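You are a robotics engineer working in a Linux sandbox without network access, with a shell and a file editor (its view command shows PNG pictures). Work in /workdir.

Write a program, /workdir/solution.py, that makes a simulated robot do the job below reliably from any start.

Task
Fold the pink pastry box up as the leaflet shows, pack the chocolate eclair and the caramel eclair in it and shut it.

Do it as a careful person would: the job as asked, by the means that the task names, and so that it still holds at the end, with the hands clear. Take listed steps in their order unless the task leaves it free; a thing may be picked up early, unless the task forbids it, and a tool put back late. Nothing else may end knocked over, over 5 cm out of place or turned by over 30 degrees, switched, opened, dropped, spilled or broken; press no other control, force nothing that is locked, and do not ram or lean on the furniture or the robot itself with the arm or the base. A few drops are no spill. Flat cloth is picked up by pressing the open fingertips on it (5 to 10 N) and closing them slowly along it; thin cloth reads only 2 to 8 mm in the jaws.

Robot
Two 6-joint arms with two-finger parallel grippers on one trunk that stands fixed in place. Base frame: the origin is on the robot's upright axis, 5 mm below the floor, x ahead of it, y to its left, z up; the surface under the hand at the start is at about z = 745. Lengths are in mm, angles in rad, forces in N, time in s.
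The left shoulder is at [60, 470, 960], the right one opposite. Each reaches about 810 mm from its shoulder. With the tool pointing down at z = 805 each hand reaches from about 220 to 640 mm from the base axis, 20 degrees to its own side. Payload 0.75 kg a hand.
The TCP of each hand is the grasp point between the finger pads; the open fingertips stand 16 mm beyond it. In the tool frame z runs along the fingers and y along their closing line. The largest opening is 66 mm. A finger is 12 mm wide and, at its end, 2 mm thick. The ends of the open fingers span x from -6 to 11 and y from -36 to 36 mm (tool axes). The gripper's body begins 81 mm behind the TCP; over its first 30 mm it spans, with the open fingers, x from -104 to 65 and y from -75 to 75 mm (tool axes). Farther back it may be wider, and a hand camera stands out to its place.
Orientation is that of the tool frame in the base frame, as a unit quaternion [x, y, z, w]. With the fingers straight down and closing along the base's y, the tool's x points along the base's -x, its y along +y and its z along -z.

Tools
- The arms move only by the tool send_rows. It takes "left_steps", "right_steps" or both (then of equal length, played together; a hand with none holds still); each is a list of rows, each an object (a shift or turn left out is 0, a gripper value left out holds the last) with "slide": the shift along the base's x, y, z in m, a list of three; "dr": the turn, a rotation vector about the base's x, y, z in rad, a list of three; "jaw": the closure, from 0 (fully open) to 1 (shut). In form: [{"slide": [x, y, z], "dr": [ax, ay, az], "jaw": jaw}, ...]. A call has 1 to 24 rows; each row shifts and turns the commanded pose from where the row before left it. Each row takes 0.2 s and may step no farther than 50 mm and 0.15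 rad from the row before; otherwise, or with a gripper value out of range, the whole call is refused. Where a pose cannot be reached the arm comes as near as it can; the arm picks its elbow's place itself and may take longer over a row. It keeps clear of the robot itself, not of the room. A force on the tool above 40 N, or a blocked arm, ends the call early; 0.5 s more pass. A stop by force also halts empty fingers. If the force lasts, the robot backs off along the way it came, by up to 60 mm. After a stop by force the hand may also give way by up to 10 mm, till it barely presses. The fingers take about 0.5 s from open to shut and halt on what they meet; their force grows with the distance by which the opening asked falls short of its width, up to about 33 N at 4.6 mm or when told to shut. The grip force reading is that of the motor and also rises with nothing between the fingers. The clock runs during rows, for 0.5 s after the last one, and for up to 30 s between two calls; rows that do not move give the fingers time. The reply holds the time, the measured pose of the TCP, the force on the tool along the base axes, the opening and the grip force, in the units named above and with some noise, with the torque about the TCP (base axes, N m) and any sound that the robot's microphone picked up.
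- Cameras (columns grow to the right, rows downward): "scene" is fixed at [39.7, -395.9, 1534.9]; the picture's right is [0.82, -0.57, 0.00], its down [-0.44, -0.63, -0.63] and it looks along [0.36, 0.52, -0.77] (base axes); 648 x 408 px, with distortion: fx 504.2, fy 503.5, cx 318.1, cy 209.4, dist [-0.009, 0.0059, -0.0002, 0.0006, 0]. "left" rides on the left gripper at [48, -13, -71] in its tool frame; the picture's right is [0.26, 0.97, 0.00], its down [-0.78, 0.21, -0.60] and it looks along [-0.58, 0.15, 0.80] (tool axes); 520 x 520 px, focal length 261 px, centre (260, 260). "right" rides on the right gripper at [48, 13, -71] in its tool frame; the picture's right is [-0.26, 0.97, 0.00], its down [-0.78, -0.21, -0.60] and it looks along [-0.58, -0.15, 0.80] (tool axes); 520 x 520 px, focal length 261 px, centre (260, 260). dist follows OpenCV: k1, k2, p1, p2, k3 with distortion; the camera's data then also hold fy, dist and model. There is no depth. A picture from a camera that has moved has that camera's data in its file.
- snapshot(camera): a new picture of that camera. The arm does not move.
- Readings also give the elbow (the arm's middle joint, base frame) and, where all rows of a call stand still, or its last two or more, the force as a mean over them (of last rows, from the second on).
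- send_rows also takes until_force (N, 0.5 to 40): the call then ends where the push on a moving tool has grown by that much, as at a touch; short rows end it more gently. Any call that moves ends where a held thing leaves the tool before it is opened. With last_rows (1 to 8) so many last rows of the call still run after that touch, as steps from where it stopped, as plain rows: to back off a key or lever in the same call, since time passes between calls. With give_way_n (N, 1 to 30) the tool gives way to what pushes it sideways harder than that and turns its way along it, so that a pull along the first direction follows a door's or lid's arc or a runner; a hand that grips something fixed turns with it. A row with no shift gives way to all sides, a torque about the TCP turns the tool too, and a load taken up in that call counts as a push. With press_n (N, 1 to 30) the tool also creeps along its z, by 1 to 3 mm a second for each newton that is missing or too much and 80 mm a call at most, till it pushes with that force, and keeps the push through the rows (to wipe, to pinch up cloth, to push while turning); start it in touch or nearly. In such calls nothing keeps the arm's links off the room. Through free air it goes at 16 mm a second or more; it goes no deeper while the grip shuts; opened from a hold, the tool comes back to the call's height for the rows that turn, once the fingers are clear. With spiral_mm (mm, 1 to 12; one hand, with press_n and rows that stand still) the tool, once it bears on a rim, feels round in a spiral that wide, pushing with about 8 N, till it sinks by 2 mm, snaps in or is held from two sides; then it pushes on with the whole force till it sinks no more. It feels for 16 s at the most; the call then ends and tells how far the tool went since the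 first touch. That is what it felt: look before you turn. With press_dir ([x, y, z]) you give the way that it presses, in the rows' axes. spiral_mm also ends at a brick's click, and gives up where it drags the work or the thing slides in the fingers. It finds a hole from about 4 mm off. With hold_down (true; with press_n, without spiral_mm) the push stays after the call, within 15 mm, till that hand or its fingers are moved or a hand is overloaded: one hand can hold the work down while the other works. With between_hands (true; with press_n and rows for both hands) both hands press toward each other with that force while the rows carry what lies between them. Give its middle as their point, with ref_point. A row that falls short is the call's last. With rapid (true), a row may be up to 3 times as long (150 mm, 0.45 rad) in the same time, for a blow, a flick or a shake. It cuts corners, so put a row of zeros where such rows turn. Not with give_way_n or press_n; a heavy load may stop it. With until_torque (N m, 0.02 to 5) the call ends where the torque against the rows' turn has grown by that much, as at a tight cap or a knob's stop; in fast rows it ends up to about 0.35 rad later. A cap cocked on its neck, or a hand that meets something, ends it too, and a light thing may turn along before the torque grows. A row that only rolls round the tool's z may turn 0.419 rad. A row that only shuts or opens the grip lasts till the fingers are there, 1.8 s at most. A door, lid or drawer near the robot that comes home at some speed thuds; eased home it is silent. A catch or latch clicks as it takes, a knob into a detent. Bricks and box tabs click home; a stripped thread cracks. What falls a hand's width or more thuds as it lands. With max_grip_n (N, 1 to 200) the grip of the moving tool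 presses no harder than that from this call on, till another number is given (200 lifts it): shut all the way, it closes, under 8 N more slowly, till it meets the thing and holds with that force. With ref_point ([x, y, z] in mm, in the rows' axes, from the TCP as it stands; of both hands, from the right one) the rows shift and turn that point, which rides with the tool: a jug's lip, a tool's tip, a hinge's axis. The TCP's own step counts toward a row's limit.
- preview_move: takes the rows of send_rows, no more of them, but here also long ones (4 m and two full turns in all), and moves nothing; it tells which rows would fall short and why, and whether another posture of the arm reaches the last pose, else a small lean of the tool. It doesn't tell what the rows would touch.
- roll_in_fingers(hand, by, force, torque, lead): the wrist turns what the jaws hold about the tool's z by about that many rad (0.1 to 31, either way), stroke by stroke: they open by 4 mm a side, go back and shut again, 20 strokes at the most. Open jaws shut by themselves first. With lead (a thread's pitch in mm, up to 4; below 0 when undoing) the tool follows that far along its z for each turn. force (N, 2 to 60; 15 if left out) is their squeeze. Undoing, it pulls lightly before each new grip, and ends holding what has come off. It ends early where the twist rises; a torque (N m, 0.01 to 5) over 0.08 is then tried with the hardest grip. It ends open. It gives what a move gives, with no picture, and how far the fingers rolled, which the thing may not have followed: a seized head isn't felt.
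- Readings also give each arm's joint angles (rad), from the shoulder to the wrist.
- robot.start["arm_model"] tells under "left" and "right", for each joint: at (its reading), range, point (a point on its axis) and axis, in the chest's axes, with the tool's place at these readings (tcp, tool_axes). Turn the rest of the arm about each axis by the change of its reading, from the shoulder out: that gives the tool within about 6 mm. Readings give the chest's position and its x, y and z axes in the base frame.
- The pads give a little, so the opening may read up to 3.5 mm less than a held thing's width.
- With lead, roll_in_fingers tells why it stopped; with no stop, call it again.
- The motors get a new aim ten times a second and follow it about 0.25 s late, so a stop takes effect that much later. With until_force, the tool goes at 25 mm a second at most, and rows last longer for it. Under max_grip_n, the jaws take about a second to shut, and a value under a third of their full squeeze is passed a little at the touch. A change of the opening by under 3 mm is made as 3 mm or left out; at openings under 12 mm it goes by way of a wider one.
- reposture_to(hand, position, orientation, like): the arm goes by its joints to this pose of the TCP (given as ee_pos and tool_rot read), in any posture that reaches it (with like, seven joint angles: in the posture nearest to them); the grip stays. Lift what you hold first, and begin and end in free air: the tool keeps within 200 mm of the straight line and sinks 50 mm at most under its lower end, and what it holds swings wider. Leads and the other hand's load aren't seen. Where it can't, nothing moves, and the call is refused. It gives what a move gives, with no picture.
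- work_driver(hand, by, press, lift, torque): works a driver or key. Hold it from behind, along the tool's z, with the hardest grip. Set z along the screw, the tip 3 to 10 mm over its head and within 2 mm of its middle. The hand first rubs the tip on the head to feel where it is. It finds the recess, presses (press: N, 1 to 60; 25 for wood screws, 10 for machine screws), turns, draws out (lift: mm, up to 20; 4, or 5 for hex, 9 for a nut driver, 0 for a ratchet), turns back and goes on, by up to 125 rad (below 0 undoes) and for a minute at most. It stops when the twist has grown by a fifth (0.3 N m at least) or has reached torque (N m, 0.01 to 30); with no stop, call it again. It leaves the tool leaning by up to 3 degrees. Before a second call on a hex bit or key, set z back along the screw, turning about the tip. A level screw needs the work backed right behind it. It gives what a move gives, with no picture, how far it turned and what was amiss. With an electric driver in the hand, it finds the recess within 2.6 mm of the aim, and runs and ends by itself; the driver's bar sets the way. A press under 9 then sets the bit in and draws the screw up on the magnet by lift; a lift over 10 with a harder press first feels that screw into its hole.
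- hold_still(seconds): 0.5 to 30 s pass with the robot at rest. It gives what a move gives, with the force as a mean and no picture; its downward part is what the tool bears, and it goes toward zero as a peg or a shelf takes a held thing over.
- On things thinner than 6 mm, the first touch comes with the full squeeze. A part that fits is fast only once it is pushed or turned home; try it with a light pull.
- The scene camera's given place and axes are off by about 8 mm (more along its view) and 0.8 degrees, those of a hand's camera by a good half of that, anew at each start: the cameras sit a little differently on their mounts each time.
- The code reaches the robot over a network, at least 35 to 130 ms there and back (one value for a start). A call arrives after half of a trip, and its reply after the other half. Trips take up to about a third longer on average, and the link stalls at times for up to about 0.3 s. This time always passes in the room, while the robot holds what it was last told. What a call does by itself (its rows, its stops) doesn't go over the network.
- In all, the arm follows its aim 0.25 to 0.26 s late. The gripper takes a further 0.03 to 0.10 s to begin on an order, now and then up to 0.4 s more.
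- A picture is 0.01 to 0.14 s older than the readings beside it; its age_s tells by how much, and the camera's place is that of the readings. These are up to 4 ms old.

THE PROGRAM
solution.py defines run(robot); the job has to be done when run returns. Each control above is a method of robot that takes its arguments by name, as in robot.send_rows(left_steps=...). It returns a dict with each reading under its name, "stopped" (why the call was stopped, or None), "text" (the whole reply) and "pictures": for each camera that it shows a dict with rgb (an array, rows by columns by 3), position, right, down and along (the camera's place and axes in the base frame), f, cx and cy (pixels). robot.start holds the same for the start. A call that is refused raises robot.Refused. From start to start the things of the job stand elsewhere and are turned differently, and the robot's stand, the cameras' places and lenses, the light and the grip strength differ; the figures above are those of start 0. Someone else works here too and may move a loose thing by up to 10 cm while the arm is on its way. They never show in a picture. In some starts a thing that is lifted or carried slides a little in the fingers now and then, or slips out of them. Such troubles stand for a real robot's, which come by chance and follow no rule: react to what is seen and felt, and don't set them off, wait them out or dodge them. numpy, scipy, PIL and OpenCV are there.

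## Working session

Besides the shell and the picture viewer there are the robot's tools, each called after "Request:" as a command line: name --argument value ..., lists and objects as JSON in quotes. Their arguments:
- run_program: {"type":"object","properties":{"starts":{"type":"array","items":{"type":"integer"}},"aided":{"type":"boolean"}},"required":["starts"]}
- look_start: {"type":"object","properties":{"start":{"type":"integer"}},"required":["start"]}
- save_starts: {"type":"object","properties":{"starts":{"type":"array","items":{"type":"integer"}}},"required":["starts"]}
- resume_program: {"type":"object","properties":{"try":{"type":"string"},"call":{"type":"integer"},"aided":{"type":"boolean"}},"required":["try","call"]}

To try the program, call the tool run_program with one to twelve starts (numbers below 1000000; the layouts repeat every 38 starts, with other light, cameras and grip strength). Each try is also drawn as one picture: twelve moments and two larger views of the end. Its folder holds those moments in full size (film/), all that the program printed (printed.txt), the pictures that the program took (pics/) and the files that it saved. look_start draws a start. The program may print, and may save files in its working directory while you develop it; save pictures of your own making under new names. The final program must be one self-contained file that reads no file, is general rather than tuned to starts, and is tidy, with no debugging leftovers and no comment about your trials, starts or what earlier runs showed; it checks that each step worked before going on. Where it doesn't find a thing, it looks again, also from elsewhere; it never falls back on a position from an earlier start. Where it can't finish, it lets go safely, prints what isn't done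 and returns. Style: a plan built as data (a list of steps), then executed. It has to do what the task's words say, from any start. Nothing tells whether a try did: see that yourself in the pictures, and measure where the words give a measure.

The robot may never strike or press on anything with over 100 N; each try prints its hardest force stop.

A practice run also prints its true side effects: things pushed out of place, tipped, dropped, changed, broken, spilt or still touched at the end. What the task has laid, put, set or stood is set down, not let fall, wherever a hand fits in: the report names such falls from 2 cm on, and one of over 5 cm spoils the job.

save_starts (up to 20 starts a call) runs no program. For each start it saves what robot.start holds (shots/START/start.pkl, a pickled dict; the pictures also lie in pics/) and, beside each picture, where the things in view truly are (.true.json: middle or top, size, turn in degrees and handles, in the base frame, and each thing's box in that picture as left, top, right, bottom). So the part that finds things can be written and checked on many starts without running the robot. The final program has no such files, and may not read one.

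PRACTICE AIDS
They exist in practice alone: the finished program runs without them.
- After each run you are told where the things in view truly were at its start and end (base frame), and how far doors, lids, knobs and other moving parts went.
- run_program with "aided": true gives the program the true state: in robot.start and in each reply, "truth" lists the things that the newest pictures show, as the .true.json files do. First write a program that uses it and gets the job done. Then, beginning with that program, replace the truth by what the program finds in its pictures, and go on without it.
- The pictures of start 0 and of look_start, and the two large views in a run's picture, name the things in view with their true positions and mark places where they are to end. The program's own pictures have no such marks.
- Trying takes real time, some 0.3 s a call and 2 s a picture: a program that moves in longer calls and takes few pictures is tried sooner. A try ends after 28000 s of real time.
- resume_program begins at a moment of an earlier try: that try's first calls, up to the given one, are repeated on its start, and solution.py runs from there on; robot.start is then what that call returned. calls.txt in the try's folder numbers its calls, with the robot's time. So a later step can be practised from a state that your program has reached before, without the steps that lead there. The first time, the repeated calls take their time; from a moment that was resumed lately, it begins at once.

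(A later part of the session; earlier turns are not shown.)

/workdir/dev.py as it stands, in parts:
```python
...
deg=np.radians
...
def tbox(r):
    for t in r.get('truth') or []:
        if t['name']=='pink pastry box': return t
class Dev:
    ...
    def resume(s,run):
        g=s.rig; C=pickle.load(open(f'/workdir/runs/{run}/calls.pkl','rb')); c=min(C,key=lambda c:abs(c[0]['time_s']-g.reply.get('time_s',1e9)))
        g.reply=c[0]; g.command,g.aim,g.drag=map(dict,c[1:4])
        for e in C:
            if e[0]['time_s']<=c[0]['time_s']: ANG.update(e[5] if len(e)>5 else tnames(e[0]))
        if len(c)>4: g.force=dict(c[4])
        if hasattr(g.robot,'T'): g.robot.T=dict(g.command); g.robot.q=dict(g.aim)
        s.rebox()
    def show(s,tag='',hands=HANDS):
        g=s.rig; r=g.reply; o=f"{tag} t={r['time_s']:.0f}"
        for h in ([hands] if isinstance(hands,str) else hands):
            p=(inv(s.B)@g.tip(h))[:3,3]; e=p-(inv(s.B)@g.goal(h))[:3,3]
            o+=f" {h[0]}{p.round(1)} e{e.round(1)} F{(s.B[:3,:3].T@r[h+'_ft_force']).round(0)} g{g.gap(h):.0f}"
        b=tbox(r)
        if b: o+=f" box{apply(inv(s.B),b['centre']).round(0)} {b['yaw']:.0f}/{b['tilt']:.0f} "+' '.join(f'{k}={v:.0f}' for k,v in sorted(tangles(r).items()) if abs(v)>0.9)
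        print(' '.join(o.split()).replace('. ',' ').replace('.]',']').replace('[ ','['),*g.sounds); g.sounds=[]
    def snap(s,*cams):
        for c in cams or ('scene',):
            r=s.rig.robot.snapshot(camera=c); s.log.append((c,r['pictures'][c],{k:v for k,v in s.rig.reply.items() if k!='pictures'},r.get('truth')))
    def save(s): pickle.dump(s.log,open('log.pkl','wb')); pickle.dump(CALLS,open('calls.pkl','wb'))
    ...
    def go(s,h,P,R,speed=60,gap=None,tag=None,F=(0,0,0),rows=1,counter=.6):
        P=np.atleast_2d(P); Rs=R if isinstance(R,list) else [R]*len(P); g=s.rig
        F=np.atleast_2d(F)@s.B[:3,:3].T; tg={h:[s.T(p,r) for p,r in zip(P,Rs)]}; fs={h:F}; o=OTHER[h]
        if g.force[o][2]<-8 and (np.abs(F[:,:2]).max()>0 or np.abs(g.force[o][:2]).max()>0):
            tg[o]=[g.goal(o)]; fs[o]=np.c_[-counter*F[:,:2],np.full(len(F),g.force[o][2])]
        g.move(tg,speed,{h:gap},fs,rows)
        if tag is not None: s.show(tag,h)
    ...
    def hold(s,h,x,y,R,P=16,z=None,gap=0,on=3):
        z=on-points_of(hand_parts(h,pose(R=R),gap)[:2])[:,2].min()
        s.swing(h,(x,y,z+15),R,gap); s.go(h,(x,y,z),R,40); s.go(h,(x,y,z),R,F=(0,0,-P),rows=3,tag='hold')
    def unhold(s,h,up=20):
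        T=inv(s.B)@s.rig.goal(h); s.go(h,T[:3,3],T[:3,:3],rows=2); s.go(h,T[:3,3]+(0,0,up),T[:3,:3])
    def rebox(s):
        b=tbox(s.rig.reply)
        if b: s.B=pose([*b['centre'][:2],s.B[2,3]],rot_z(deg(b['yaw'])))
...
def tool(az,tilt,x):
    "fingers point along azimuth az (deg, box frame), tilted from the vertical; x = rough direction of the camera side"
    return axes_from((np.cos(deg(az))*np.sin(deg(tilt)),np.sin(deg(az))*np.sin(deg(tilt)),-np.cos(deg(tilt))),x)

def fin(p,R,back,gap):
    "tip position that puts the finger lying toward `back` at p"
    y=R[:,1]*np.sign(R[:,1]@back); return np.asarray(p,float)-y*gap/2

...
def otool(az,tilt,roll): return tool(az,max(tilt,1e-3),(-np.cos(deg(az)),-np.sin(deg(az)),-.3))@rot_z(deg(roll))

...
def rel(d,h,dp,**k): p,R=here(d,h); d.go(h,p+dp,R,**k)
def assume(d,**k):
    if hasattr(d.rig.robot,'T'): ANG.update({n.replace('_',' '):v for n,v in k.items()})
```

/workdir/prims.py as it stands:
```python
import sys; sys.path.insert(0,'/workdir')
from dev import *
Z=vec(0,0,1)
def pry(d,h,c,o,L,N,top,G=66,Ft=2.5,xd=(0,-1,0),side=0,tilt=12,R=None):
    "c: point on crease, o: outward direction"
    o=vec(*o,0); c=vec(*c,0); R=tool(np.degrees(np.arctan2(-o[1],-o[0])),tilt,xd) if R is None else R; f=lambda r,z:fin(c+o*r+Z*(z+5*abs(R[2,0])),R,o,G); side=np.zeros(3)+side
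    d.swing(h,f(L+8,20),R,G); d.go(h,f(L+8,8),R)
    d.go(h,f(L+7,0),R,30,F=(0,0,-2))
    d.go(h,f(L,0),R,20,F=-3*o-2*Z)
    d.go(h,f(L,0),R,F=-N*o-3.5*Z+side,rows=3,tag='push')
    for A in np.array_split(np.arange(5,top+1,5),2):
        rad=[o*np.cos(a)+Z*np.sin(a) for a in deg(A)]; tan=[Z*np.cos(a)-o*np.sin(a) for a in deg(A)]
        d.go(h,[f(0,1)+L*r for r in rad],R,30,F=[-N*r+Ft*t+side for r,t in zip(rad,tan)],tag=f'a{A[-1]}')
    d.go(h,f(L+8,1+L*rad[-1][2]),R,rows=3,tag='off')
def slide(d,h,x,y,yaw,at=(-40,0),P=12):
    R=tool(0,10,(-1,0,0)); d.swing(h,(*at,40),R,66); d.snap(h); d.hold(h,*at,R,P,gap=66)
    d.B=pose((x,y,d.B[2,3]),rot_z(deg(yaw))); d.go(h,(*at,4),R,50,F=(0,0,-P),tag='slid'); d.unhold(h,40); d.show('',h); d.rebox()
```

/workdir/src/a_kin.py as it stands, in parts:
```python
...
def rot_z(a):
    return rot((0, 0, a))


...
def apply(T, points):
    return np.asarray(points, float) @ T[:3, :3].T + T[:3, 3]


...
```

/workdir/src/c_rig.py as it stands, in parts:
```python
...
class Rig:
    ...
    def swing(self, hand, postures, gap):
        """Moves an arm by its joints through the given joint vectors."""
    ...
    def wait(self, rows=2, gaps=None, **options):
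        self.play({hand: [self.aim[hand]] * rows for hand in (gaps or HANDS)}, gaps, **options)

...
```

```bash
cd /workdir && cat exp_back.py; echo ------; cat solution.py; echo ------; cat fake.py; echo -----; cat runs/019*/out.txt; ls runs; cat mont.py last.sh opt.py o1.py
```

```text
import sys; sys.path.insert(0,'/workdir')
from prims import *
def run(robot):
  d=Dev(robot); g=d.rig; L,Rt='left','right'
  try:
    for h in HANDS: g.anchor(h)
    d.swing(Rt,(200,0,150),tool(160,35,(0,-1,0)),0)
    slide(d,L,380,50,{36:-90,4:-80,7:-100}[d.st])
    d.swing(L,(-140,160,60),tool(0,12,(0,-1,0)),66)
    Rr=tool(150,42,(1,-1,0)); d.swing(Rt,(45,155,50),Rr,0); d.hold(Rt,45,155,Rr,z=6); d.rebox(); d.snap(L)
    pry(d,L,(-71.9,165),(-1,0),45.8,10,45,Ft=3)
    G=50; R0=tool(0,57,(0,-1,0)); f=lambda p,R:np.array(p)+R[:,1]*np.sign(R0[2,1])*G/2
    d.go(L,f((-140,165,20),R0),R0,100,gap=G)
    d.unhold(Rt); Rr=tool(140,50,(1,-1,0)); d.hold(Rt,65,-22,Rr,z=7); d.rebox()
    d.go(L,f((-128,165,3),R0),R0); d.go(L,f((-85,165,3),R0),R0,tag='under')
    d.go(L,f((-62,165,10),R0),R0,30,F=(1,0,1),tag='in')
    for A in np.array_split(np.arange(10,141,10),5):
        Rs=[rot((deg(np.interp(a,[0,90,140],[0,75,100])),0,0))@tool(0,np.interp(a,[0,60],[57,88]),(0,-1,0)) for a in A]
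        d.go(L,[f((-55,51.5+115*np.cos(a)+3*np.sin(a),1.5+115*np.sin(a)-3*np.cos(a)),R) for a,R in zip(deg(A),Rs)],Rs,50,F=[(0,-2*np.sin(a),2*np.cos(a)) for a in deg(A)],tag=f'b{A[-1]}')
    g.wait(40); d.show('held'); d.snap('scene')
    for A in np.array_split(np.arange(130,60,-10),2):
        Rs=[rot((deg(np.interp(a,[0,90,140],[0,75,100])),0,0))@tool(0,np.interp(a,[0,60],[57,88]),(0,-1,0)) for a in A]
        d.go(L,[f((-55,51.5+115*np.cos(a)+3*np.sin(a),1.5+115*np.sin(a)-3*np.cos(a)),R) for a,R in zip(deg(A),Rs)],Rs,50,tag=f'b{A[-1]}')
    T=inv(d.B)@g.goal(L); d.go(L,T[:3,3]+(-90,0,0),T[:3,:3],tag='out'); d.snap('scene')
  finally: d.save()
------
import sys; sys.path.insert(0,'/workdir')
from prims import *
def run(robot):
  d=Dev(robot,36); g=d.rig; L,Rt='left','right'
  try:
    d.resume('018_start36')
    d.unhold(Rt); d.hold(Rt,68,28,otool(175,41,-90),P=18); d.rebox()
    R=rot((deg(12),0,0))@tool(0,32,(-1,0,0)); G=40; sd=int(np.sign(-R[1,1]))
    pry(d,L,(25,-51.5),(0,-1),55,12,40,G=G,Ft=4,side=(3,0,0),R=R); assume(d,front=16)
    f=lambda *p:fin(p,R,(0,-1,0),G)
    d.go(L,f(25,-112,5),R); d.go(L,f(25,-103,5),R,30,F=(0,1,0),tag='under')
    sweep(d,L,'front',[(20,(25,-103),R,G),(50,(25,-97),R,G),(100,(25,-94),R,22),(150,(25,-94),R,16)],4.5,sd,split=5,Fx=1)
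    g.wait(40); d.show('held'); d.snap('scene')
    sweep(d,L,'front',[(150,(25,-94),R,16),(80,(25,-94),R,22)],0,sd,split=2)
    rel(d,L,(0,0,40),tag='up'); d.snap('scene')
  finally: d.save()
------
# dry run of solution.py on an ideal robot
import sys,pickle,runpy
from dev import *
class Fake:
    class Refused(Exception): pass
    def __init__(s,start):
        s.start=start; s.q={h:np.delete(start[h+'_joint angles'],2) for h in HANDS}; s.r=dict(start); s.T={h:pose(start[h+'_ee_pos'],Rotation.from_quat(start[h+'_tool_rot']).as_matrix()) for h in HANDS}
    def out(s):
        for h in HANDS: T=forward(h,s.q[h]); s.r.update({h+'_ee_pos':T[:3,3],h+'_tool_rot':Rotation.from_matrix(T[:3,:3]).as_quat(),h+'_joint angles':np.insert(s.q[h],2,0)})
        return dict(s.r)
    def send_rows(s,**k):
        for h in HANDS:
            for r in k.get(h+'_steps',[]):
                s.T[h]=pose(s.T[h][:3,3]+1000*np.array(r['slide']),rot(r['dr'])@s.T[h][:3,:3])
                a=Arm(h); c=a.follow(s.T[h]@TIP,s.q[h])[0]; c=a.follow(s.T[h]@TIP,c)[0]; c=c+a.sag*weight_torques(h,c); s.q[h]=np.clip(s.q[h],c-a.friction,c+a.friction)
                if 'jaw' in r: s.r[h+'_finger_gap']=66*(1-r['jaw'])
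        s.r['time_s']+=.5+.2*len(k.get('left_steps') or k['right_steps']); return s.out()
    def reposture_to(s,**k): return s.out()
    def hold_still(s,seconds): s.r["time_s"]+=seconds; return s.out()
    def snapshot(s,camera): return {'pictures':s.start['pictures']}
import os; os.makedirs('/tmp/f',exist_ok=True); st=pickle.load(open(f'shots/{sys.argv[1]}/start.pkl','rb')); st['time_s']=float(sys.argv[2]) if len(sys.argv)>2 else 0.; os.chdir('/tmp/f')
try: runpy.run_path('/workdir/solution.py')['run'](Fake(st))
finally:
    sys.stdout=sys.__stdout__; L=open('out.txt').read().split('\n'); print(*[a+' before '+b[:18] for a,b in zip(L,L[1:]) if 'CLEAR' in a][:25],sep='\n'); print('last:',L[-2][:100])
-----
hold t=81 r[70.2 28 3.9] e[2.2 -0 -0.4] F[-3 3 17] g0 box[0 0 2] -96/0 B=79 lbe=-1 lid=1 lw=21 rbe=-1 rfe=1 rw=-1
push t=98 l[26.5 -85.8 9.8] e[1.5 1.1 3 ] F[-2 -12 -1] g42 box[0 0 2] -96/0 B=79 lbe=-1 lid=1 rbe=-1 rfe=1 rw=-1
a20 t=99 l[20.3 -66.5 33.6] e[-4.7 17.1 7 ] F[-0 -1 -2] g40 box[-1 1 2] -98/0 B=78 lbe=-1 lid=1 rbe=-1 rfe=1 rw=-1
a40 t=100 l[18.3 -58.3 44.6] e[-6.7 15.8 1.5] F[0 -1 -3] g40 box[-1 1 2] -97/0 B=78 lbe=-1 lid=1 rbe=-1 rfe=1 rw=-1
off t=102 l[24.5 -94.9 43.3] e[-0.5 0 0.2] F[5 3 -4] g40 box[-1 1 2] -97/0 B=78 lbe=-1 lid=1 rbe=-1 rfe=1 rw=-1
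under t=104 l[24.8 -86.4 8.7] e[-0.2 -3 -0.5] F[-6 -6 5] g40 box[-2 1 2] -97/0 B=78 lbe=-1 lid=1 rbe=-1 rfe=1 rw=-1
front 50 t=106 l[24.6 -60.3 43.5] e[-0.4 5.4 6.7] F[0 -0 -4] g40 box[-2 1 2] -97/0 B=78 lbe=-1 lid=1 rbe=-1 rfe=1 rw=-1
front 80 t=107 l[23.3 -40.2 50.9] e[-1.7 6.2 3.6] F[-3 -3 2] g29 box[-2 1 2] -97/0 B=78 lid=1 lw=21 rbe=-1 rfe=1 rw=-1
front 110 t=108 l[22.1 -25 44.5] e[-2.9 4.6 -0.1] F[-4 -5 2] g22 box[-2 1 2] -97/0 B=78 lid=1 lw=21 rbe=-1 rfe=1 rw=-1
front 130 t=109 l[21.2 -15.4 36.5] e[-3.8 2.6 -1.8] F[-3 -3 3] g19 box[-2 1 2] -97/0 B=78 lbe=-1 lid=1 rbe=-1 rfe=1 rw=-1
front 150 t=110 l[21.7 -9.2 24.3] e[-3.3 -0.3 -3.6] F[-3 -4 3] g16 box[-2 1 2] -97/0 B=78 lbe=-1 lid=1 rbe=-1 rfe=1 rw=-1
held t=119 l[21.9 -9.1 24.3] e[-3.1 -0.2 -3.6] F[-3 -3 2] g16 r[68.7 27.2 3.6] e[0.7 -0.8 -0.8] F[3 -3 21] g0 box[-2 1 2] -97/0 B=78 lbe=-1 lid=1 rbe=-1 rfe=1 rw=-1
front 110 t=121 l[24.5 -30.5 44.1] e[-0.5 -0.3 -0.3] F[5 5 -3] g19 box[-2 1 2] -97/0 B=78 lbe=-1 lid=1 rbe=-1 rfe=1 rw=-1
front 80 t=122 l[24.1 -49.7 46.2] e[-0.9 -0 0.8] F[4 5 -4] g22 box[-2 1 2] -97/0 B=78 lbe=-1 lid=1 rbe=-1 rfe=1 rw=-1
up t=123 l[24.6 -50.3 85.5] e[-0.4 -0.5 0.1] F[-0 -0 -3] g22 box[-2 1 2] -97/0 B=78 lid=1 lw=21 rbe=-1 rfe=1 rw=-1
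003_start0
004_start0
005_start4
006_start36
006_start4
006_start7
007_start4
008_start4
009_start36
010_start36
010_start4
010_start7
011_start36
012_start36
013_start36
014_start36
015_start36
016_start36
017_start36
018_start36
018_start4
018_start7
019_start36
import sys,cv2,numpy as np
def mont(files,cols,out,scale=1.0,labels=None):
    ims=[cv2.imread(f) if isinstance(f,str) else f for f in files]
    ims=[cv2.resize(i,None,fx=scale,fy=scale,interpolation=cv2.INTER_AREA if scale<1 else cv2.INTER_CUBIC) for i in ims]
    h=max(i.shape[0] for i in ims);w=max(i.shape[1] for i in ims)
    rows=(len(ims)+cols-1)//cols
    M=np.zeros((rows*h,cols*w,3),np.uint8)
    for k,i in enumerate(ims):
        i=i.copy()
        if labels: cv2.putText(i,str(labels[k]),(5,20),0,0.6,(0,255,255),2)
        M[(k//cols)*h:(k//cols)*h+i.shape[0],(k%cols)*w:(k%cols)*w+i.shape[1]]=i
    cv2.imwrite(out,M)
if __name__=='__main__':
    import os
    mont(sys.argv[4:],int(sys.argv[2]),sys.argv[1],float(sys.argv[3]),[os.path.basename(f) for f in sys.argv[4:]])
ls -d /workdir/runs/* | tail -1
# offline search of a holding pose that stays clear of a list of scenes [(pusher pose, gap, angles)]
from dev import *
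PLACES=[pose((x,y,740),rot_z(deg(a))) for x,y,a in((380,40,-90),(365,100,-82),(395,100,-98),(370,0,-98),(390,0,-82))]
def otool(az,tilt,roll): return tool(az,max(tilt,1e-3),(-np.cos(deg(az)),-np.sin(deg(az)),-.3))@rot_z(deg(roll))
def reach(h,T,places=PLACES):
    m=99
    for B in places:
        Q=[q for q in Arm(h).postures(B@T)]
        if not Q: return -50
        m=min(m,max(min(100*(3.0-abs(q[3])),100*(3.0-abs(q[5])),100*abs(q[4])+10) for q in Q),STAND.distance(points_of(hand_parts(h,B@T,0))).min())
    return m
def search(h,scenes,lo,hi,on='floor',gap=0,pen=lambda v:0,n=900,zs=3,seed=0):
    rng=np.random.default_rng(seed)
    other=np.vstack([points_of(hand_parts(OTHER[h],T,g)) for T,g,a in scenes])[::2]
    card=np.vstack([apply(F,FACE[k]) for T,g,a in scenes for k,F in folded(a).items() if k!=on]); card=np.unique(card[card[:,2]>zs+2].round(0),axis=0)
    def score(v,show=False):
        R=otool(*v[2:]); low=points_of(hand_parts(h,pose(R=R),gap)[:2])[:,2].min(); T=pose((v[0],v[1],zs-low),R); P=hand_parts(h,T,gap)
        r=reach(h,T)
        if r<0 and not show: return -100
        c=(distance_to(P,other).min()*.6,distance_to(P,card).min(),points_of(P[2:])[:,2].min()-3,r)
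        if show: print(v.round(0),'z',T[2,3].round(1),'hands*.6/card/table/reach',np.round(c,1))
        return min(c)-pen(v)
    lo,hi=np.array(lo,float),np.array(hi,float); V=rng.uniform(lo,hi,(n,5)); S=np.array([score(v) for v in V])
    for i in np.argsort(-S)[:3]:
        v,s=V[i],S[i]
        for k in range(120):
            w=np.clip(v+rng.normal(size=5)*(4,4,5,3,10)*(1.3-k/120),lo,hi); t=score(w)
            if t>s: v,s=w,t
        score(v,True)
from opt import *
for xd in(1,-1):
  for xp,lean in ((22,20),(22,30)):
    R=rot((deg(12),0,0))@tool(0,lean,(xd,0,0)); sc=[]
    for a in range(0,151,25):
        G=np.interp(a,[0,60,100],[50,50,0]); r=np.interp(a,[0,40,90],[55,50,42])
        sc.append((pose(fin((xp,-51.5-r*np.cos(deg(a)),4+r*np.sin(deg(a))),R,(0,-1,0),G),R),G,{'front':a,'back':80,'left wing':20}))
    print(xd,xp,lean,[round(reach('left',s[0])) for s in sc],min(boxclear('left',*s,skip=('front','floor')) for s in sc))
    search('right',sc,(20,5,130,0,-180),(72,40,230,55,180),pen=lambda v:.1*abs(v[0]-xp))
```

View /workdir/start0/pics/000_scene.png

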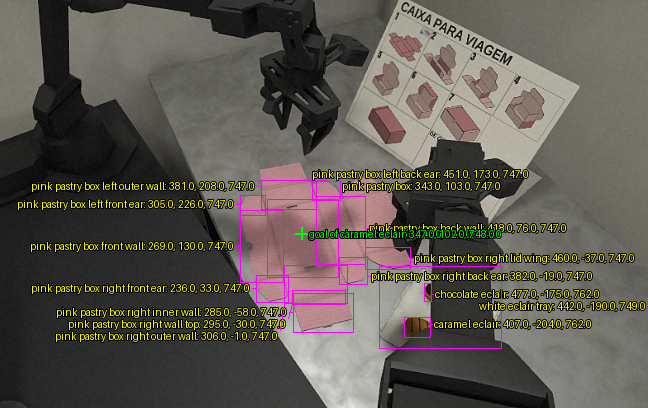

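```bash
cd /workdir && python3 - <<'E'
import re
s=open('prims.py').read()
s=s.replace("side=0,tilt=12,R=None):","side=0,tilt=12,R=None,down=7):")
s=s.replace("""    d.go(h,f(L+7,0),R,30,F=(0,0,-2))
    d.go(h,f(L,0),R,20,F=-3*o-2*Z)
    d.go(h,f(L,0),R,F=-N*o-3.5*Z+side,rows=3,tag='push')
""","""    d.go(h,f(L+7,0),R,30,F=(0,0,-4),tag='down')
    d.go(h,f(L,0),R,20,F=-5*o-4*Z,tag='touch')
    d.go(h,f(L,0),R,F=-(N+2)*o-down*Z+side,rows=3,tag='push')
""")
open('prims.py','w').write(s)
E
python3 fake.py 36 73 | tail -3
```

```text
last: up t=118 l[25.3 -50.2 85.4] e[0.3 -0.5 0.1] F[0 1 0] g22
```

Request:
resume_program --try "018_start36" --call 44 --aided true

```text
start 36: the program ran to its end; ended at 121 s after 28 calls; force stops 0; side effects: pastry box is still touched; picture: runs/020_start36/film.png
truly, at the start (base frame, mm): pink pastry box middle [356.0, 6.0, 735.0], turned -98.0 degrees; chocolate eclair middle [464.0, -342.0, 750.0], turned 168.0 degrees; pink pastry box inside top [360.0, 6.0, 736.0], turned -98.0 degrees; caramel eclair middle [477.0, -267.0, 750.0], turned 172.0 degrees; pink pastry box front wall middle [278.0, 16.0, 735.0], turned to 0.0 degrees (shut 90.0, open 0.0); pink pastry box back wall middle [435.0, -4.0, 735.0], turned to -0.0 degrees (shut 90.0, open 0.0); pink pastry box left outer wall middle [371.0, 116.0, 735.0], turned to -0.0 degrees (shut 90.0, open 0.0); pink pastry box left front ear middle [293.0, 118.0, 735.0], turned to -0.0 degrees (shut 90.0, open 0.0); pink pastry box left back ear middle [447.0, 97.0, 735.0], turned to 0.0 degrees (shut 90.0, open 0.0); pink pastry box right outer wall middle [341.0, -104.0, 735.0], turned to -0.0 degrees (shut 90.0, open 0.0); pink pastry box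 left wall top middle [375.0, 147.0, 735.0], turned to -0.0 degrees (shut 90.0, open 0.0); pink pastry box right front ear middle [266.0, -85.0, 735.0], turned to -0.0 degrees (shut 90.0, open 0.0); pink pastry box right back ear middle [420.0, -106.0, 735.0], turned to 0.0 degrees (shut 90.0, open 0.0); pink pastry box right wall top middle [337.0, -135.0, 735.0], turned to -0.0 degrees (shut 90.0, open 0.0); pink pastry box left inner wall middle [379.0, 176.0, 735.0], turned to -0.0 degrees (shut 90.0, open 0.0); pink pastry box lid middle [511.0, -15.0, 735.0], turned to -0.0 degrees (shut 90.0, open 0.0)
truly, at the end (base frame, mm): pink pastry box middle [372.0, 38.0, 735.0], turned -97.0 degrees; chocolate eclair middle [464.0, -342.0, 750.0], turned 168.0 degrees; pink pastry box inside top [376.0, 38.0, 736.0], turned -97.0 degrees; caramel eclair middle [477.0, -267.0, 750.0], turned 172.0 degrees; pink pastry box right outer wall middle [359.0, -72.0, 735.0], turned to 0.1 degrees (shut 90.0, open 0.0); pink pastry box right back ear middle [417.0, -70.0, 760.0], turned to -1.2 degrees (shut 90.0, open 0.0); pink pastry box right wall top middle [355.0, -103.0, 735.0], turned to -0.0 degrees (shut 90.0, open 0.0); pink pastry box back wall middle [429.0, 32.0, 762.0], turned to 78.2 degrees (shut 90.0, open 0.0); pink pastry box right inner wall middle [352.0, -132.0, 735.0], turned to -0.0 degrees (shut 90.0, open 0.0); pink pastry box front wall middle [294.0, 48.0, 735.0], turned to 0.9 degrees (shut 90.0, open 0.0); pink pastry box right lid wing middle [433.0, -61.0, 838.0], turned to -1.1 degrees (shut 90.0, open 0.0); pink pastry box lid middle [444.0, 30.0, 838.0], turned to 1.2 degrees (shut 90.0, open 0.0); pink pastry box left front ear middle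 [307.0, 149.0, 735.0], turned to 0.0 degrees (shut 90.0, open 0.0); pink pastry box tuck flap middle [457.0, 28.0, 910.0], turned to 0.0 degrees (shut 90.0, open 0.0); pink pastry box left lid wing middle [448.0, 121.0, 839.0], turned to 20.8 degrees (shut 90.0, open 0.0); pink pastry box left outer wall middle [385.0, 149.0, 735.0], turned to 0.0 degrees (shut 90.0, open 0.0)
truly, parts that move: pink pastry box front wall turns from 90 (shut) to 0 (open) degrees: 0 at the start, 0 to 1 on the way, 0.9 at the end; pink pastry box back wall turns from 90 (shut) to 0 (open) degrees: -0 at the start, -0 to 78.8 on the way, 78.2 at the end; pink pastry box left outer wall turns from 90 (shut) to 0 (open) degrees: -0 at the start, -0 to -0 on the way, 0 at the end; pink pastry box left front ear turns from 90 (shut) to 0 (open) degrees: -0 at the start, -0 to -0 on the way, 0 at the end; pink pastry box left back ear turns from 90 (shut) to 0 (open) degrees: 0 at the start, -1.2 to 0 on the way, -1.2 at the end; pink pastry box right outer wall turns from 90 (shut) to 0 (open) degrees: -0 at the start, -0 to 0.1 on the way, 0.1 at the end; pink pastry box left wall top turns from 90 (shut) to 0 (open) degrees: -0 at the start, -0 to -0 on the way, -0 at the end; pink pastry box right front ear turns from 90 (shut) to 0 (open) degrees: -0 at the start, -0 to 1.4 on the way, 1.4 at the end
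```

```bash
cd /workdir && cat $(./last.sh)/out.txt
```

```text
hold t=81 r[70.2 27.3 3.6] e[2.2 -0.7 -0.7] F[0 -1 18] g0 box[0 -1 2] -96/0 B=79 lbe=-1 lid=1 lw=21 rbe=-1 rfe=1 rw=-1
  CLEAR hands/stand/table [54.  6. 22.]
down t=94 l[24.3 -94.5 8.6] e[-0.7 -0.6 1.9] F[-10 -7 14] g40 box[0 0 2] -96/0 B=79 lbe=-1 lid=1 rbe=-1 rfe=1 rw=-1
touch t=95 l[25.4 -87.9 8.5] e[0.4 -1 1.7] F[-5 -10 11] g41 box[0 0 2] -96/0 B=79 lbe=-1 lid=1 rbe=-1 rfe=1 rw=-1
push t=96 l[25.4 -85.5 8.7] e[0.4 1.4 2 ] F[-1 -13 6] g42 box[0 0 2] -96/0 B=79 lid=1 rbe=-1 rfe=1 rw=-1
a20 t=97 l[20 -66.8 33.8] e[-5 16.8 7.2] F[-0 0 -2] g40 box[-0 2 2] -97/0 B=78 lbe=-1 lid=1 rbe=-1 rfe=1 rw=-1
a40 t=98 l[18.2 -58 44.4] e[-6.8 16.1 1.3] F[1 0 -3] g40 box[-0 2 2] -97/0 B=78 lbe=-1 lid=1 rbe=-1 rfe=1 rw=-1
off t=100 l[24.8 -94.5 42.6] e[-0.2 0.5 -0.5] F[5 3 -4] g40 box[-1 2 2] -97/0 B=78 lbe=-1 lid=1 rbe=-1 rfe=1 rw=-1
under t=102 l[24.3 -85.4 8.7] e[-0.7 -1.9 -0.5] F[-5 -5 4] g40 box[-1 2 2] -97/0 B=78 lbe=-1 lid=1 rbe=-1 rfe=1 rw=-1
front 50 t=104 l[24.7 -60.1 42.8] e[-0.3 5.6 6.1] F[1 -0 -4] g40 box[-1 2 2] -97/0 B=78 F=1 lbe=-1 lid=1 rbe=-1 rfe=1 rw=-1
front 80 t=105 l[23.3 -40.4 51.1] e[-1.7 6 3.8] F[-4 -4 3] g29 box[-1 2 2] -97/0 B=78 F=1 lid=1 lw=21 rbe=-1 rfe=1 rw=-1
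front 110 t=106 l[21.6 -25 44.6] e[-3.4 4.6 -0 ] F[-3 -3 2] g22 box[-1 2 2] -97/0 B=78 F=1 lid=1 lw=21 rbe=-1 rfe=1 rw=-1
front 130 t=107 l[20.9 -15 36.8] e[-4.1 2.9 -1.5] F[-3 -4 3] g19 box[-1 2 2] -97/0 B=78 F=1 lbe=-1 lid=1 rbe=-1 rfe=1 rw=-1
front 150 t=108 l[22 -8.7 23.6] e[-3 0.2 -4.3] F[-3 -4 2] g16 box[-1 2 2] -97/0 B=78 F=1 lbe=-1 lid=1 rbe=-1 rfe=1 rw=-1
held t=117 l[22.1 -8.5 23.4] e[-2.9 0.4 -4.5] F[-3 -4 2] g16 r[68.9 28.9 3.6] e[1 -0.1 -0.7] F[3 -2 20] g0 box[-1 2 2] -97/0 B=78 lbe=-1 lid=1 rbe=-1 rfe=1 rw=-1
front 110 t=119 l[25.4 -29.9 45.2] e[0.4 0.3 0.8] F[4 5 -4] g19 box[-1 2 2] -97/0 B=78 lid=1 lw=21 rbe=-1 rfe=1 rw=-1
front 80 t=120 l[24.5 -49.9 46.2] e[-0.5 -0.2 0.9] F[3 4 -3] g22 box[-1 2 2] -97/0 B=78 lbe=-1 lid=1 rbe=-1 rfe=1 rw=-1
up t=121 l[25.4 -51.4 85.5] e[0.4 -1.7 0.1] F[-0 -1 -4] g22 box[-1 2 2] -97/0 B=78 lid=1 lw=21 rbe=-1 rfe=1 rw=-1
```

```bash
cd /workdir && cp solution.py exp_front.py && cat > solution.py <<'E'
import sys; sys.path.insert(0,'/workdir')
from prims import *
def run(robot):
  d=Dev(robot,36); g=d.rig; h,Rt='left','right'
  try:
    d.resume('018_start36')
    d.unhold(Rt); d.hold(Rt,68,28,otool(175,41,-90),P=18); d.rebox()
    G=40; o=vec(0,-1,0); c=vec(20,-51.5,0)
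    for lean,tilt,N in((32,12,5),(32,12,8),(32,3,8),(0,12,5),(0,12,8),(0,12,12),(0,3,8),(15,8,8)):
      R=rot((deg(tilt),0,0))@tool(0,lean+1e-3,(-1,0,0)); c[0]=25 if lean>20 else -22; f=lambda r,z:fin(c+o*r+Z*(z+5*abs(R[2,0])),R,o,G); L=55
      out=[]
      def rec():
        p=(inv(d.B)@g.tip(h))[:3,3]-f(L,0); b=tbox(g.reply); by=apply(inv(d.B),b['centre'])[1] if b else 0
        out.append(f"({p[1]-(g.gap(h)-G)/2:.1f} {p[2]:.1f} w{55*np.sin(deg(ANG.get('front',0))):.1f})")
      d.swing(h,f(L+8,20),R,G); d.rebox(); d.go(h,f(L+8,8),R)
      d.go(h,f(L+7,0),R,30,F=(0,0,-2)); rec()
      d.go(h,f(L,0),R,20,F=-3*o-2*Z); rec()
      d.go(h,f(L,0),R,F=-N*o-3*Z,rows=3); rec()
      d.go(h,f(L,1),R,F=-N*o,rows=2); rec()
      for z in(3,6,9):
        d.go(h,f(L,1+z),R,F=-N*o+(z/3.3-N*z/55)*Z,rows=1); rec()
      g.wait(8); rec()
      d.go(h,f(L+8,15),R,rows=2); rec()
      print(lean,tilt,N,*out)
  finally: d.save()
E
python3 fake.py 36 73 | tail -8
```

```text
  CLEAR hands/stand/table [16.  5. 22.] before   CLEAR hands/stan
  CLEAR hands/stand/table [ 9.  4. 22.] before 0 12 5 (-8.0 -2.3 
  CLEAR hands/stand/table [16.  5. 22.] before   CLEAR hands/stan
  CLEAR hands/stand/table [ 9.  4. 22.] before 0 12 8 (-7.8 -2.1 
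  CLEAR hands/stand/table [16.  5. 22.] before   CLEAR hands/stan
  CLEAR hands/stand/table [ 9.  4. 22.] before 0 12 12 (-7.8 -2.1
last: 15 8 8 (-8.0 -2.1 w0.0) (3.2 -0.7 w0.0) (9.7 0.2 w0.0) (11.4 5.0 w0.0) (11.5 8.4 w0.0) (11.7 11.9 w0
```

Request:
resume_program --try "018_start36" --call 44 --aided true

```text
start 36: the program ran to its end; ended at 194 s after 94 calls; force stops 0; side effects: pastry box is still touched; pastry box right back ear is still touched; picture: runs/021_start36/film.png
truly, at the start (base frame, mm): pink pastry box middle [356.0, 6.0, 735.0], turned -98.0 degrees; chocolate eclair middle [464.0, -342.0, 750.0], turned 168.0 degrees; pink pastry box inside top [360.0, 6.0, 736.0], turned -98.0 degrees; caramel eclair middle [477.0, -267.0, 750.0], turned 172.0 degrees; pink pastry box front wall middle [278.0, 16.0, 735.0], turned to 0.0 degrees (shut 90.0, open 0.0); pink pastry box back wall middle [435.0, -4.0, 735.0], turned to -0.0 degrees (shut 90.0, open 0.0); pink pastry box left outer wall middle [371.0, 116.0, 735.0], turned to -0.0 degrees (shut 90.0, open 0.0); pink pastry box left front ear middle [293.0, 118.0, 735.0], turned to -0.0 degrees (shut 90.0, open 0.0); pink pastry box left back ear middle [447.0, 97.0, 735.0], turned to 0.0 degrees (shut 90.0, open 0.0); pink pastry box right outer wall middle [341.0, -104.0, 735.0], turned to -0.0 degrees (shut 90.0, open 0.0); pink pastry box left wall top middle [375.0, 147.0, 735.0], turned to -0.0 degrees (shut 90.0, open 0.0); pink pastry box right front ear middle [266.0, -85.0, 735.0], turned to -0.0 degrees (shut 90.0, open 0.0); pink pastry box right back ear middle [420.0, -106.0, 735.0], turned to 0.0 degrees (shut 90.0, open 0.0); pink pastry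 box right wall top middle [337.0, -135.0, 735.0], turned to -0.0 degrees (shut 90.0, open 0.0); pink pastry box left inner wall middle [379.0, 176.0, 735.0], turned to -0.0 degrees (shut 90.0, open 0.0); pink pastry box lid middle [511.0, -15.0, 735.0], turned to -0.0 degrees (shut 90.0, open 0.0)
truly, at the end (base frame, mm): pink pastry box middle [389.0, 40.0, 735.0], turned -109.0 degrees; chocolate eclair middle [464.0, -342.0, 750.0], turned 168.0 degrees; pink pastry box inside top [392.0, 39.0, 736.0], turned -109.0 degrees; caramel eclair middle [477.0, -267.0, 750.0], turned 172.0 degrees; pink pastry box right back ear middle [410.0, -75.0, 760.0], turned to -1.3 degrees (shut 90.0, open 0.0); pink pastry box right outer wall middle [352.0, -65.0, 735.0], turned to 0.1 degrees (shut 90.0, open 0.0); pink pastry box front wall middle [314.0, 66.0, 735.0], turned to 0.2 degrees (shut 90.0, open 0.0); pink pastry box right wall top middle [342.0, -94.0, 735.0], turned to -0.0 degrees (shut 90.0, open 0.0); pink pastry box back wall middle [443.0, 21.0, 762.0], turned to 76.6 degrees (shut 90.0, open 0.0); pink pastry box left front ear middle [349.0, 162.0, 735.0], turned to 0.0 degrees (shut 90.0, open 0.0); pink pastry box right inner wall middle [332.0, -122.0, 735.0], turned to -0.0 degrees (shut 90.0, open 0.0); pink pastry box right lid wing middle [430.0, -71.0, 837.0], turned to -1.1 degrees (shut 90.0, open 0.0); pink pastry box right front ear middle [282.0, -31.0, 735.0], turned to 1.3 degrees (shut 90.0, open 0.0); pink pastry box lid middle [459.0, 16.0, 837.0], turned to 1.2 degrees (shut 90.0, open 0.0); pink pastry box left outer wall middle [425.0, 145.0, 735.0], turned to 0.0 degrees (shut 90.0, open 0.0); pink pastry box left wall top middle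 [435.0, 174.0, 735.0], turned to -0.0 degrees (shut 90.0, open 0.0)
truly, parts that move: pink pastry box front wall turns from 90 (shut) to 0 (open) degrees: 0 at the start, 0 to 8.5 on the way, 0.2 at the end; pink pastry box back wall turns from 90 (shut) to 0 (open) degrees: -0 at the start, -0 to 78.8 on the way, 76.6 at the end; pink pastry box left outer wall turns from 90 (shut) to 0 (open) degrees: -0 at the start, -0 to -0 on the way, 0 at the end; pink pastry box left front ear turns from 90 (shut) to 0 (open) degrees: -0 at the start, -0 to -0 on the way, 0 at the end; pink pastry box left back ear turns from 90 (shut) to 0 (open) degrees: 0 at the start, -1.2 to 0 on the way, -1.2 at the end; pink pastry box right outer wall turns from 90 (shut) to 0 (open) degrees: -0 at the start, -0 to 0.1 on the way, 0.1 at the end; pink pastry box left wall top turns from 90 (shut) to 0 (open) degrees: -0 at the start, -0 to -0 on the way, -0 at the end; pink pastry box right front ear turns from 90 (shut) to 0 (open) degrees: -0 at the start, -0 to 1.4 on the way, 1.3 at the end
```

```bash
cd /workdir && cat $(./last.sh)/out.txt | grep -v CLEAR
```

```text
hold t=81 r[69.6 28.3 3.9] e[1.6 0.3 -0.4] F[-2 2 17] g0 box[0 0 2] -96/0 B=79 lbe=-1 lid=1 lw=21 rbe=-1 rfe=1 rw=-1
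32 12 5 (-7.5 1.8 w0.0) (-1.8 1.8 w0.0) (-0.2 1.9 w-0.0) (-0.4 2.2 w0.1) (-0.3 4.2 w2.1) (0.0 6.6 w4.2) (7.2 14.3 w0.7) (7.5 14.4 w0.7) (-8.1 15.2 w0.7)
32 12 8 (-8.2 1.7 w0.7) (-3.0 1.7 w0.7) (0.2 1.9 w0.7) (0.5 2.9 w1.2) (1.4 3.1 w1.8) (2.0 4.8 w3.9) (2.1 8.0 w6.9) (2.1 8.1 w7.0) (-9.1 15.0 w0.4)
32 3 8 (-8.4 1.6 w-0.0) (-0.5 2.3 w-0.0) (0.6 2.2 w0.1) (0.9 2.2 w0.1) (0.8 3.4 w1.1) (1.8 6.8 w4.6) (2.3 8.9 w6.5) (2.5 8.9 w6.5) (-9.3 15.2 w0.4)
0 12 5 (-9.2 0.9 w0.4) (-1.8 1.0 w0.4) (-0.7 0.9 w0.4) (1.0 1.5 w0.4) (1.1 3.8 w2.7) (5.8 11.0 w0.8) (7.7 15.2 w0.8) (7.7 15.5 w0.8) (-8.0 15.2 w0.8)
0 12 8 (-8.4 1.0 w0.8) (-1.9 1.1 w0.8) (1.4 1.3 w0.7) (1.9 1.4 w0.8) (2.1 1.8 w1.2) (2.2 4.6 w4.2) (3.0 8.7 w8.0) (3.3 8.8 w8.1) (-8.8 15.0 w-0.0)
0 12 12 (-9.6 1.1 w-0.0) (-0.5 1.1 w-0.0) (4.4 1.5 w0.0) (4.8 1.5 w0.0) (4.9 3.1 w1.8) (5.0 6.2 w4.7) (12.5 16.1 w0.5) (13.1 16.9 w0.5) (-7.1 15.4 w0.5)
0 3 8 (-9.4 1.3 w-0.0) (0.1 1.2 w-0.0) (1.6 1.7 w0.1) (2.3 2.1 w0.4) (2.7 3.3 w1.8) (2.7 6.6 w4.9) (3.4 9.1 w7.3) (9.1 15.8 w0.2) (-7.7 16.1 w0.2)
15 8 8 (-9.0 1.1 w0.2) (-2.0 1.2 w0.2) (2.3 1.6 w0.2) (2.7 1.6 w0.1) (3.2 3.4 w2.0) (3.8 5.9 w4.4) (9.8 16.2 w0.2) (10.4 16.3 w0.2) (-7.8 15.6 w0.2)
```

```bash
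cd /workdir
python3 - <<'E'
s=open('prims.py').read()
s=s.replace("down=7","down=3.5").replace("""F=(0,0,-4),tag='down')""","F=(0,0,-2.5))").replace("F=-5*o-4*Z,tag='touch')","F=-3*o-2.5*Z)").replace("-(N+2)*o","-N*o")
open('prims.py','w').write(s)
E
cat > solution.py <<'E'
import sys; sys.path.insert(0,'/workdir')
from prims import *
def run(robot):
  d=Dev(robot,36); g=d.rig; L,Rt='left','right'
  try:
    d.resume('018_start36')
    d.unhold(Rt); d.hold(Rt,68,-15,otool(180,41,-90),P=16); d.rebox()
    pry(d,L,(-80,-72),(-1,0),47.3,6,40,Ft=1.5,side=(0,.8,0)); assume(d,left_front_ear=18); d.rebox()
    G=40; R0=tool(0,55,(0,-1,0)); sd=np.sign(R0[2,1]); f=lambda p,R,G=G:np.array(p)+R[:,1]*sd*G/2
    d.go(L,f((-140,-88,20),R0),R0,100,gap=G)
    d.go(L,f((-132,-88,3),R0),R0); d.go(L,f((-92,-88,3),R0),R0,tag='under')
    d.go(L,[f((-84,-88,7),R0),f((-66,-88,9),R0)],R0,30,F=(2,0,3),tag='in')
    for A in np.array_split(np.arange(20,91,10),3):
        Rs=[tool(0,np.interp(a,[10,90],[55,45]),(0,-1,0))@rot_z(-deg(np.interp(a,[10,90],[0,90]))) for a in A]
        d.go(L,[f((-62,-51.5-r*np.cos(a)-1.5*np.sin(a),1.5+r*np.sin(a)-1.5*np.cos(a)),R) for a,R,r in zip(deg(A),Rs,np.interp(A,[20,90],[38,33]))],Rs,50,F=[(0,5*np.sin(a),5*np.cos(a)) for a in deg(A)],tag=f'f{A[-1]}')
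    print(Rs[-1],g.aim[L])
    d.go(L,(-62,-51.5,34.5),Rs[-1],gap=np.linspace(G,0,7)[1:],rows=6,F=[(0,5,0),(0,5,0),(0,0,0)],tag='pinch')
    rel(d,L,(0,0,0),F=(0,0,-6),rows=3,tag='press')
    d.unhold(Rt,60); d.show('free'); d.snap('scene',L,Rt)
  finally: d.save()
E
python3 fake.py 36 73 | tail -8; cat /tmp/f/out.txt | tail -8
```

```text
last: free t=110 l[-64.6 -54.5 28.3] e[-2.6 -3 -6.2] F[0 1 0] g0 r[68.3 -14.5 64.4] e[0.3 0.5 0.1] F[-0 0 
f70 t=103 l[-58.4 -38.4 43.2] e[-1.5 7.8 4.2] F[0 1 0] g40
f90 t=105 l[-64.5 -25.7 37 ] e[-2.5 7.3 2.5] F[0 1 0] g40
[[ 0.71 -0.    0.71]
 [-0.   -1.    0.  ]
 [ 0.71 -0.   -0.71]] [0.6  0.58 2.04 1.55 0.66 0.77]
pinch t=107 l[-62 -51.5 34.6] e[-0 -0 0.1] F[0 1 0] g0
press t=108 l[-64.6 -54.5 28.3] e[-2.6 -3 -6.2] F[0 1 0] g0
free t=110 l[-64.6 -54.5 28.3] e[-2.6 -3 -6.2] F[0 1 0] g0 r[68.3 -14.5 64.4] e[0.3 0.5 0.1] F[-0 0 0] g0
```

Request:
resume_program --try "018_start36" --call 44 --aided true

```text
start 36: the program ran to its end; ended at 113 s after 28 calls; force stops 0; side effects: pastry box front is still touched; pastry box left front ear is still touched; picture: runs/022_start36/film.png
truly, at the start (base frame, mm): pink pastry box middle [356.0, 6.0, 735.0], turned -98.0 degrees; chocolate eclair middle [464.0, -342.0, 750.0], turned 168.0 degrees; pink pastry box inside top [360.0, 6.0, 736.0], turned -98.0 degrees; caramel eclair middle [477.0, -267.0, 750.0], turned 172.0 degrees; pink pastry box front wall middle [278.0, 16.0, 735.0], turned to 0.0 degrees (shut 90.0, open 0.0); pink pastry box back wall middle [435.0, -4.0, 735.0], turned to -0.0 degrees (shut 90.0, open 0.0); pink pastry box left outer wall middle [371.0, 116.0, 735.0], turned to -0.0 degrees (shut 90.0, open 0.0); pink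 pastry box left front ear middle [293.0, 118.0, 735.0], turned to -0.0 degrees (shut 90.0, open 0.0); pink pastry box left back ear middle [447.0, 97.0, 735.0], turned to 0.0 degrees (shut 90.0, open 0.0); pink pastry box right outer wall middle [341.0, -104.0, 735.0], turned to -0.0 degrees (shut 90.0, open 0.0); pink pastry box left wall top middle [375.0, 147.0, 735.0], turned to -0.0 degrees (shut 90.0, open 0.0); pink pastry box right front ear middle [266.0, -85.0, 735.0], turned to -0.0 degrees (shut 90.0, open 0.0); pink pastry box right back ear middle [420.0, -106.0, 735.0], turned to 0.0 degrees (shut 90.0, open 0.0); pink pastry box right wall top middle [337.0, -135.0, 735.0], turned to -0.0 degrees (shut 90.0, open 0.0); pink pastry box left inner wall middle [379.0, 176.0, 735.0], turned to -0.0 degrees (shut 90.0, open 0.0); pink pastry box lid middle [511.0, -15.0, 735.0], turned to -0.0 degrees (shut 90.0, open 0.0)
truly, at the end (base frame, mm): pink pastry box middle [371.0, 39.0, 735.0], turned -97.0 degrees; chocolate eclair middle [464.0, -342.0, 750.0], turned 168.0 degrees; pink pastry box inside top [375.0, 38.0, 736.0], turned -97.0 degrees; caramel eclair middle [477.0, -267.0, 750.0], turned 172.0 degrees; pink pastry box left front ear middle [333.0, 146.0, 761.0], turned to 8.4 degrees (shut 90.0, open 0.0); pink pastry box right front ear middle [306.0, -57.0, 761.0], turned to -0.8 degrees (shut 90.0, open 0.0); pink pastry box left outer wall middle [383.0, 149.0, 735.0], turned to 0.1 degrees (shut 90.0, open 0.0); pink pastry box front wall middle [318.0, 45.0, 762.0], turned to 87.6 degrees (shut 90.0, open 0.0); pink pastry box right outer wall middle [358.0, -71.0, 735.0], turned to 1.0 degrees (shut 90.0, open 0.0); pink pastry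 box left wall top middle [387.0, 180.0, 735.0], turned to -0.0 degrees (shut 90.0, open 0.0); pink pastry box right back ear middle [416.0, -69.0, 760.0], turned to -1.1 degrees (shut 90.0, open 0.0); pink pastry box right wall top middle [354.0, -102.0, 736.0], turned to 0.2 degrees (shut 90.0, open 0.0); pink pastry box right lid wing middle [435.0, -61.0, 838.0], turned to -1.1 degrees (shut 90.0, open 0.0); pink pastry box left back ear middle [440.0, 134.0, 760.0], turned to -1.2 degrees (shut 90.0, open 0.0); pink pastry box left inner wall middle [390.0, 210.0, 735.0], turned to -0.0 degrees (shut 90.0, open 0.0); pink pastry box right inner wall middle [351.0, -132.0, 736.0], turned to -0.0 degrees (shut 90.0, open 0.0)
truly, parts that move: pink pastry box front wall turns from 90 (shut) to 0 (open) degrees: 0 at the start, 0 to 87.6 on the way, 87.6 at the end; pink pastry box back wall turns from 90 (shut) to 0 (open) degrees: -0 at the start, -0 to 78.8 on the way, 76.9 at the end; pink pastry box left outer wall turns from 90 (shut) to 0 (open) degrees: -0 at the start, -0 to 0.1 on the way, 0.1 at the end; pink pastry box left front ear turns from 90 (shut) to 0 (open) degrees: -0 at the start, -0 to 40.1 on the way, 8.4 at the end; pink pastry box left back ear turns from 90 (shut) to 0 (open) degrees: 0 at the start, -1.2 to 0 on the way, -1.2 at the end; pink pastry box right outer wall turns from 90 (shut) to 0 (open) degrees: -0 at the start, -0 to 2.8 on the way, 1 at the end; pink pastry box left wall top turns from 90 (shut) to 0 (open) degrees: -0 at the start, -0 to -0 on the way, -0 at the end; pink pastry box right front ear turns from 90 (shut) to 0 (open) degrees: -0 at the start, -0.8 to 1.9 on the way, -0.8 at the end
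```

```bash
cd /workdir && D=$(./last.sh); cat $D/out.txt; ls $D/pics; tail -3 $D/calls.txt | cut -c1-150; python3 mont.py v/a.png 3 0.9 $(ls $D/pics/*.png | tail -3)
```

```text
hold t=81 r[69.5 -14.4 3.8] e[1.5 0.6 -0.6] F[-1 0 16] g0 box[0 0 2] -96/0 B=79 lbe=-1 lw=21 rbe=-1 rfe=1 rw=-1
push t=92 l[-94.7 -72.5 7.7] e[0.3 -0.5 0.8] F[-7 -4 4] g66 box[0 0 2] -96/0 B=79 lbe=-1 rbe=-1 rfe=1
a20 t=93 l[-92.1 -72.7 24.1] e[0.1 -0.7 0 ] F[-6 -1 -4] g66 box[0 0 2] -96/0 B=79 lbe=-1 lfe=20 rbe=-1 rfe=1
a40 t=94 l[-83.9 -72.6 38.8] e[0.1 -0.6 0.5] F[-6 -2 -1] g66 box[0 0 2] -96/0 B=79 lfe=40 rbe=-1 rfe=1 rw=-1
off t=96 l[-102.7 -72 39.1] e[0.3 -0 0.8] F[3 4 -3] g66 box[0 0 2] -96/0 B=79 lfe=15 rbe=-1 rfe=1 rw=-1
under t=100 l[-81.9 -88 19.1] e[-1.3 0 -0.3] F[-2 -4 3] g40 box[0 0 2] -96/0 B=79 lfe=24 rbe=-1 rfe=1 rw=-1
in t=102 l[-59.2 -87.5 25 ] e[-4.7 0.5 -0.4] F[-9 -2 -7] g41 box[0 -1 6] -95/3 B=79 F=9 lfe=29 rbe=-1 rfe=2 ro=3 rw=-1
f40 t=104 l[-57.9 -69.7 32.1] e[-6.3 -0.3 -4.8] F[-8 -6 -7] g41 box[0 -1 6] -95/3 B=79 F=31 lbe=-1 lfe=28 rbe=-1 rfe=1 ro=3
f70 t=106 l[-61.5 -45.9 36.3] e[-4.6 0.3 -2.7] F[-5 -8 -1] g41 box[0 0 6] -96/3 B=79 F=67 lbe=-1 lfe=17 rbe=-1 ro=3
f90 t=107 l[-65.5 -31.1 32.6] e[-3.5 1.9 -1.9] F[-3 -6 1] g40 box[2 4 5] -99/2 B=79 F=79 lbe=-1 lfe=17 rbe=-1 ro=2
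[[ 0.71 -0.    0.71]
 [-0.   -1.    0.  ]
 [ 0.71 -0.   -0.71]] [0.6  0.58 2.04 1.55 0.66 0.77]
pinch t=109 l[-64.4 -50.3 34.1] e[-2.4 1.2 -0.4] F[-0 5 0] g2 box[-1 1 4] -98/1 B=77 F=87 lbe=-1 lfe=7 rbe=-1 ro=2
press t=110 l[-65.3 -52.7 30.4] e[-3.3 -1.2 -4.1] F[-1 2 4] g2 box[-2 -0 2] -97/0 B=77 F=87 lbe=-1 lfe=9 rbe=-1 ro=1
free t=113 l[-65.2 -52.7 30.4] e[-3.2 -1.2 -4.1] F[1 2 4] g2 r[68.5 -15.7 63.5] e[0.5 -0.7 -0.9] F[-5 3 -5] g0 box[-2 -0 2] -97/0 F=88 lbe=-1 lfe=8 rbe=-1 ro=1 rw=-1
089_scene.json
089_scene.png
090_left.json
090_left.png
091_right.json
091_right.png
70 113.2 s snapshot
71 113.3 s snapshot
72 113.3 s snapshot
```

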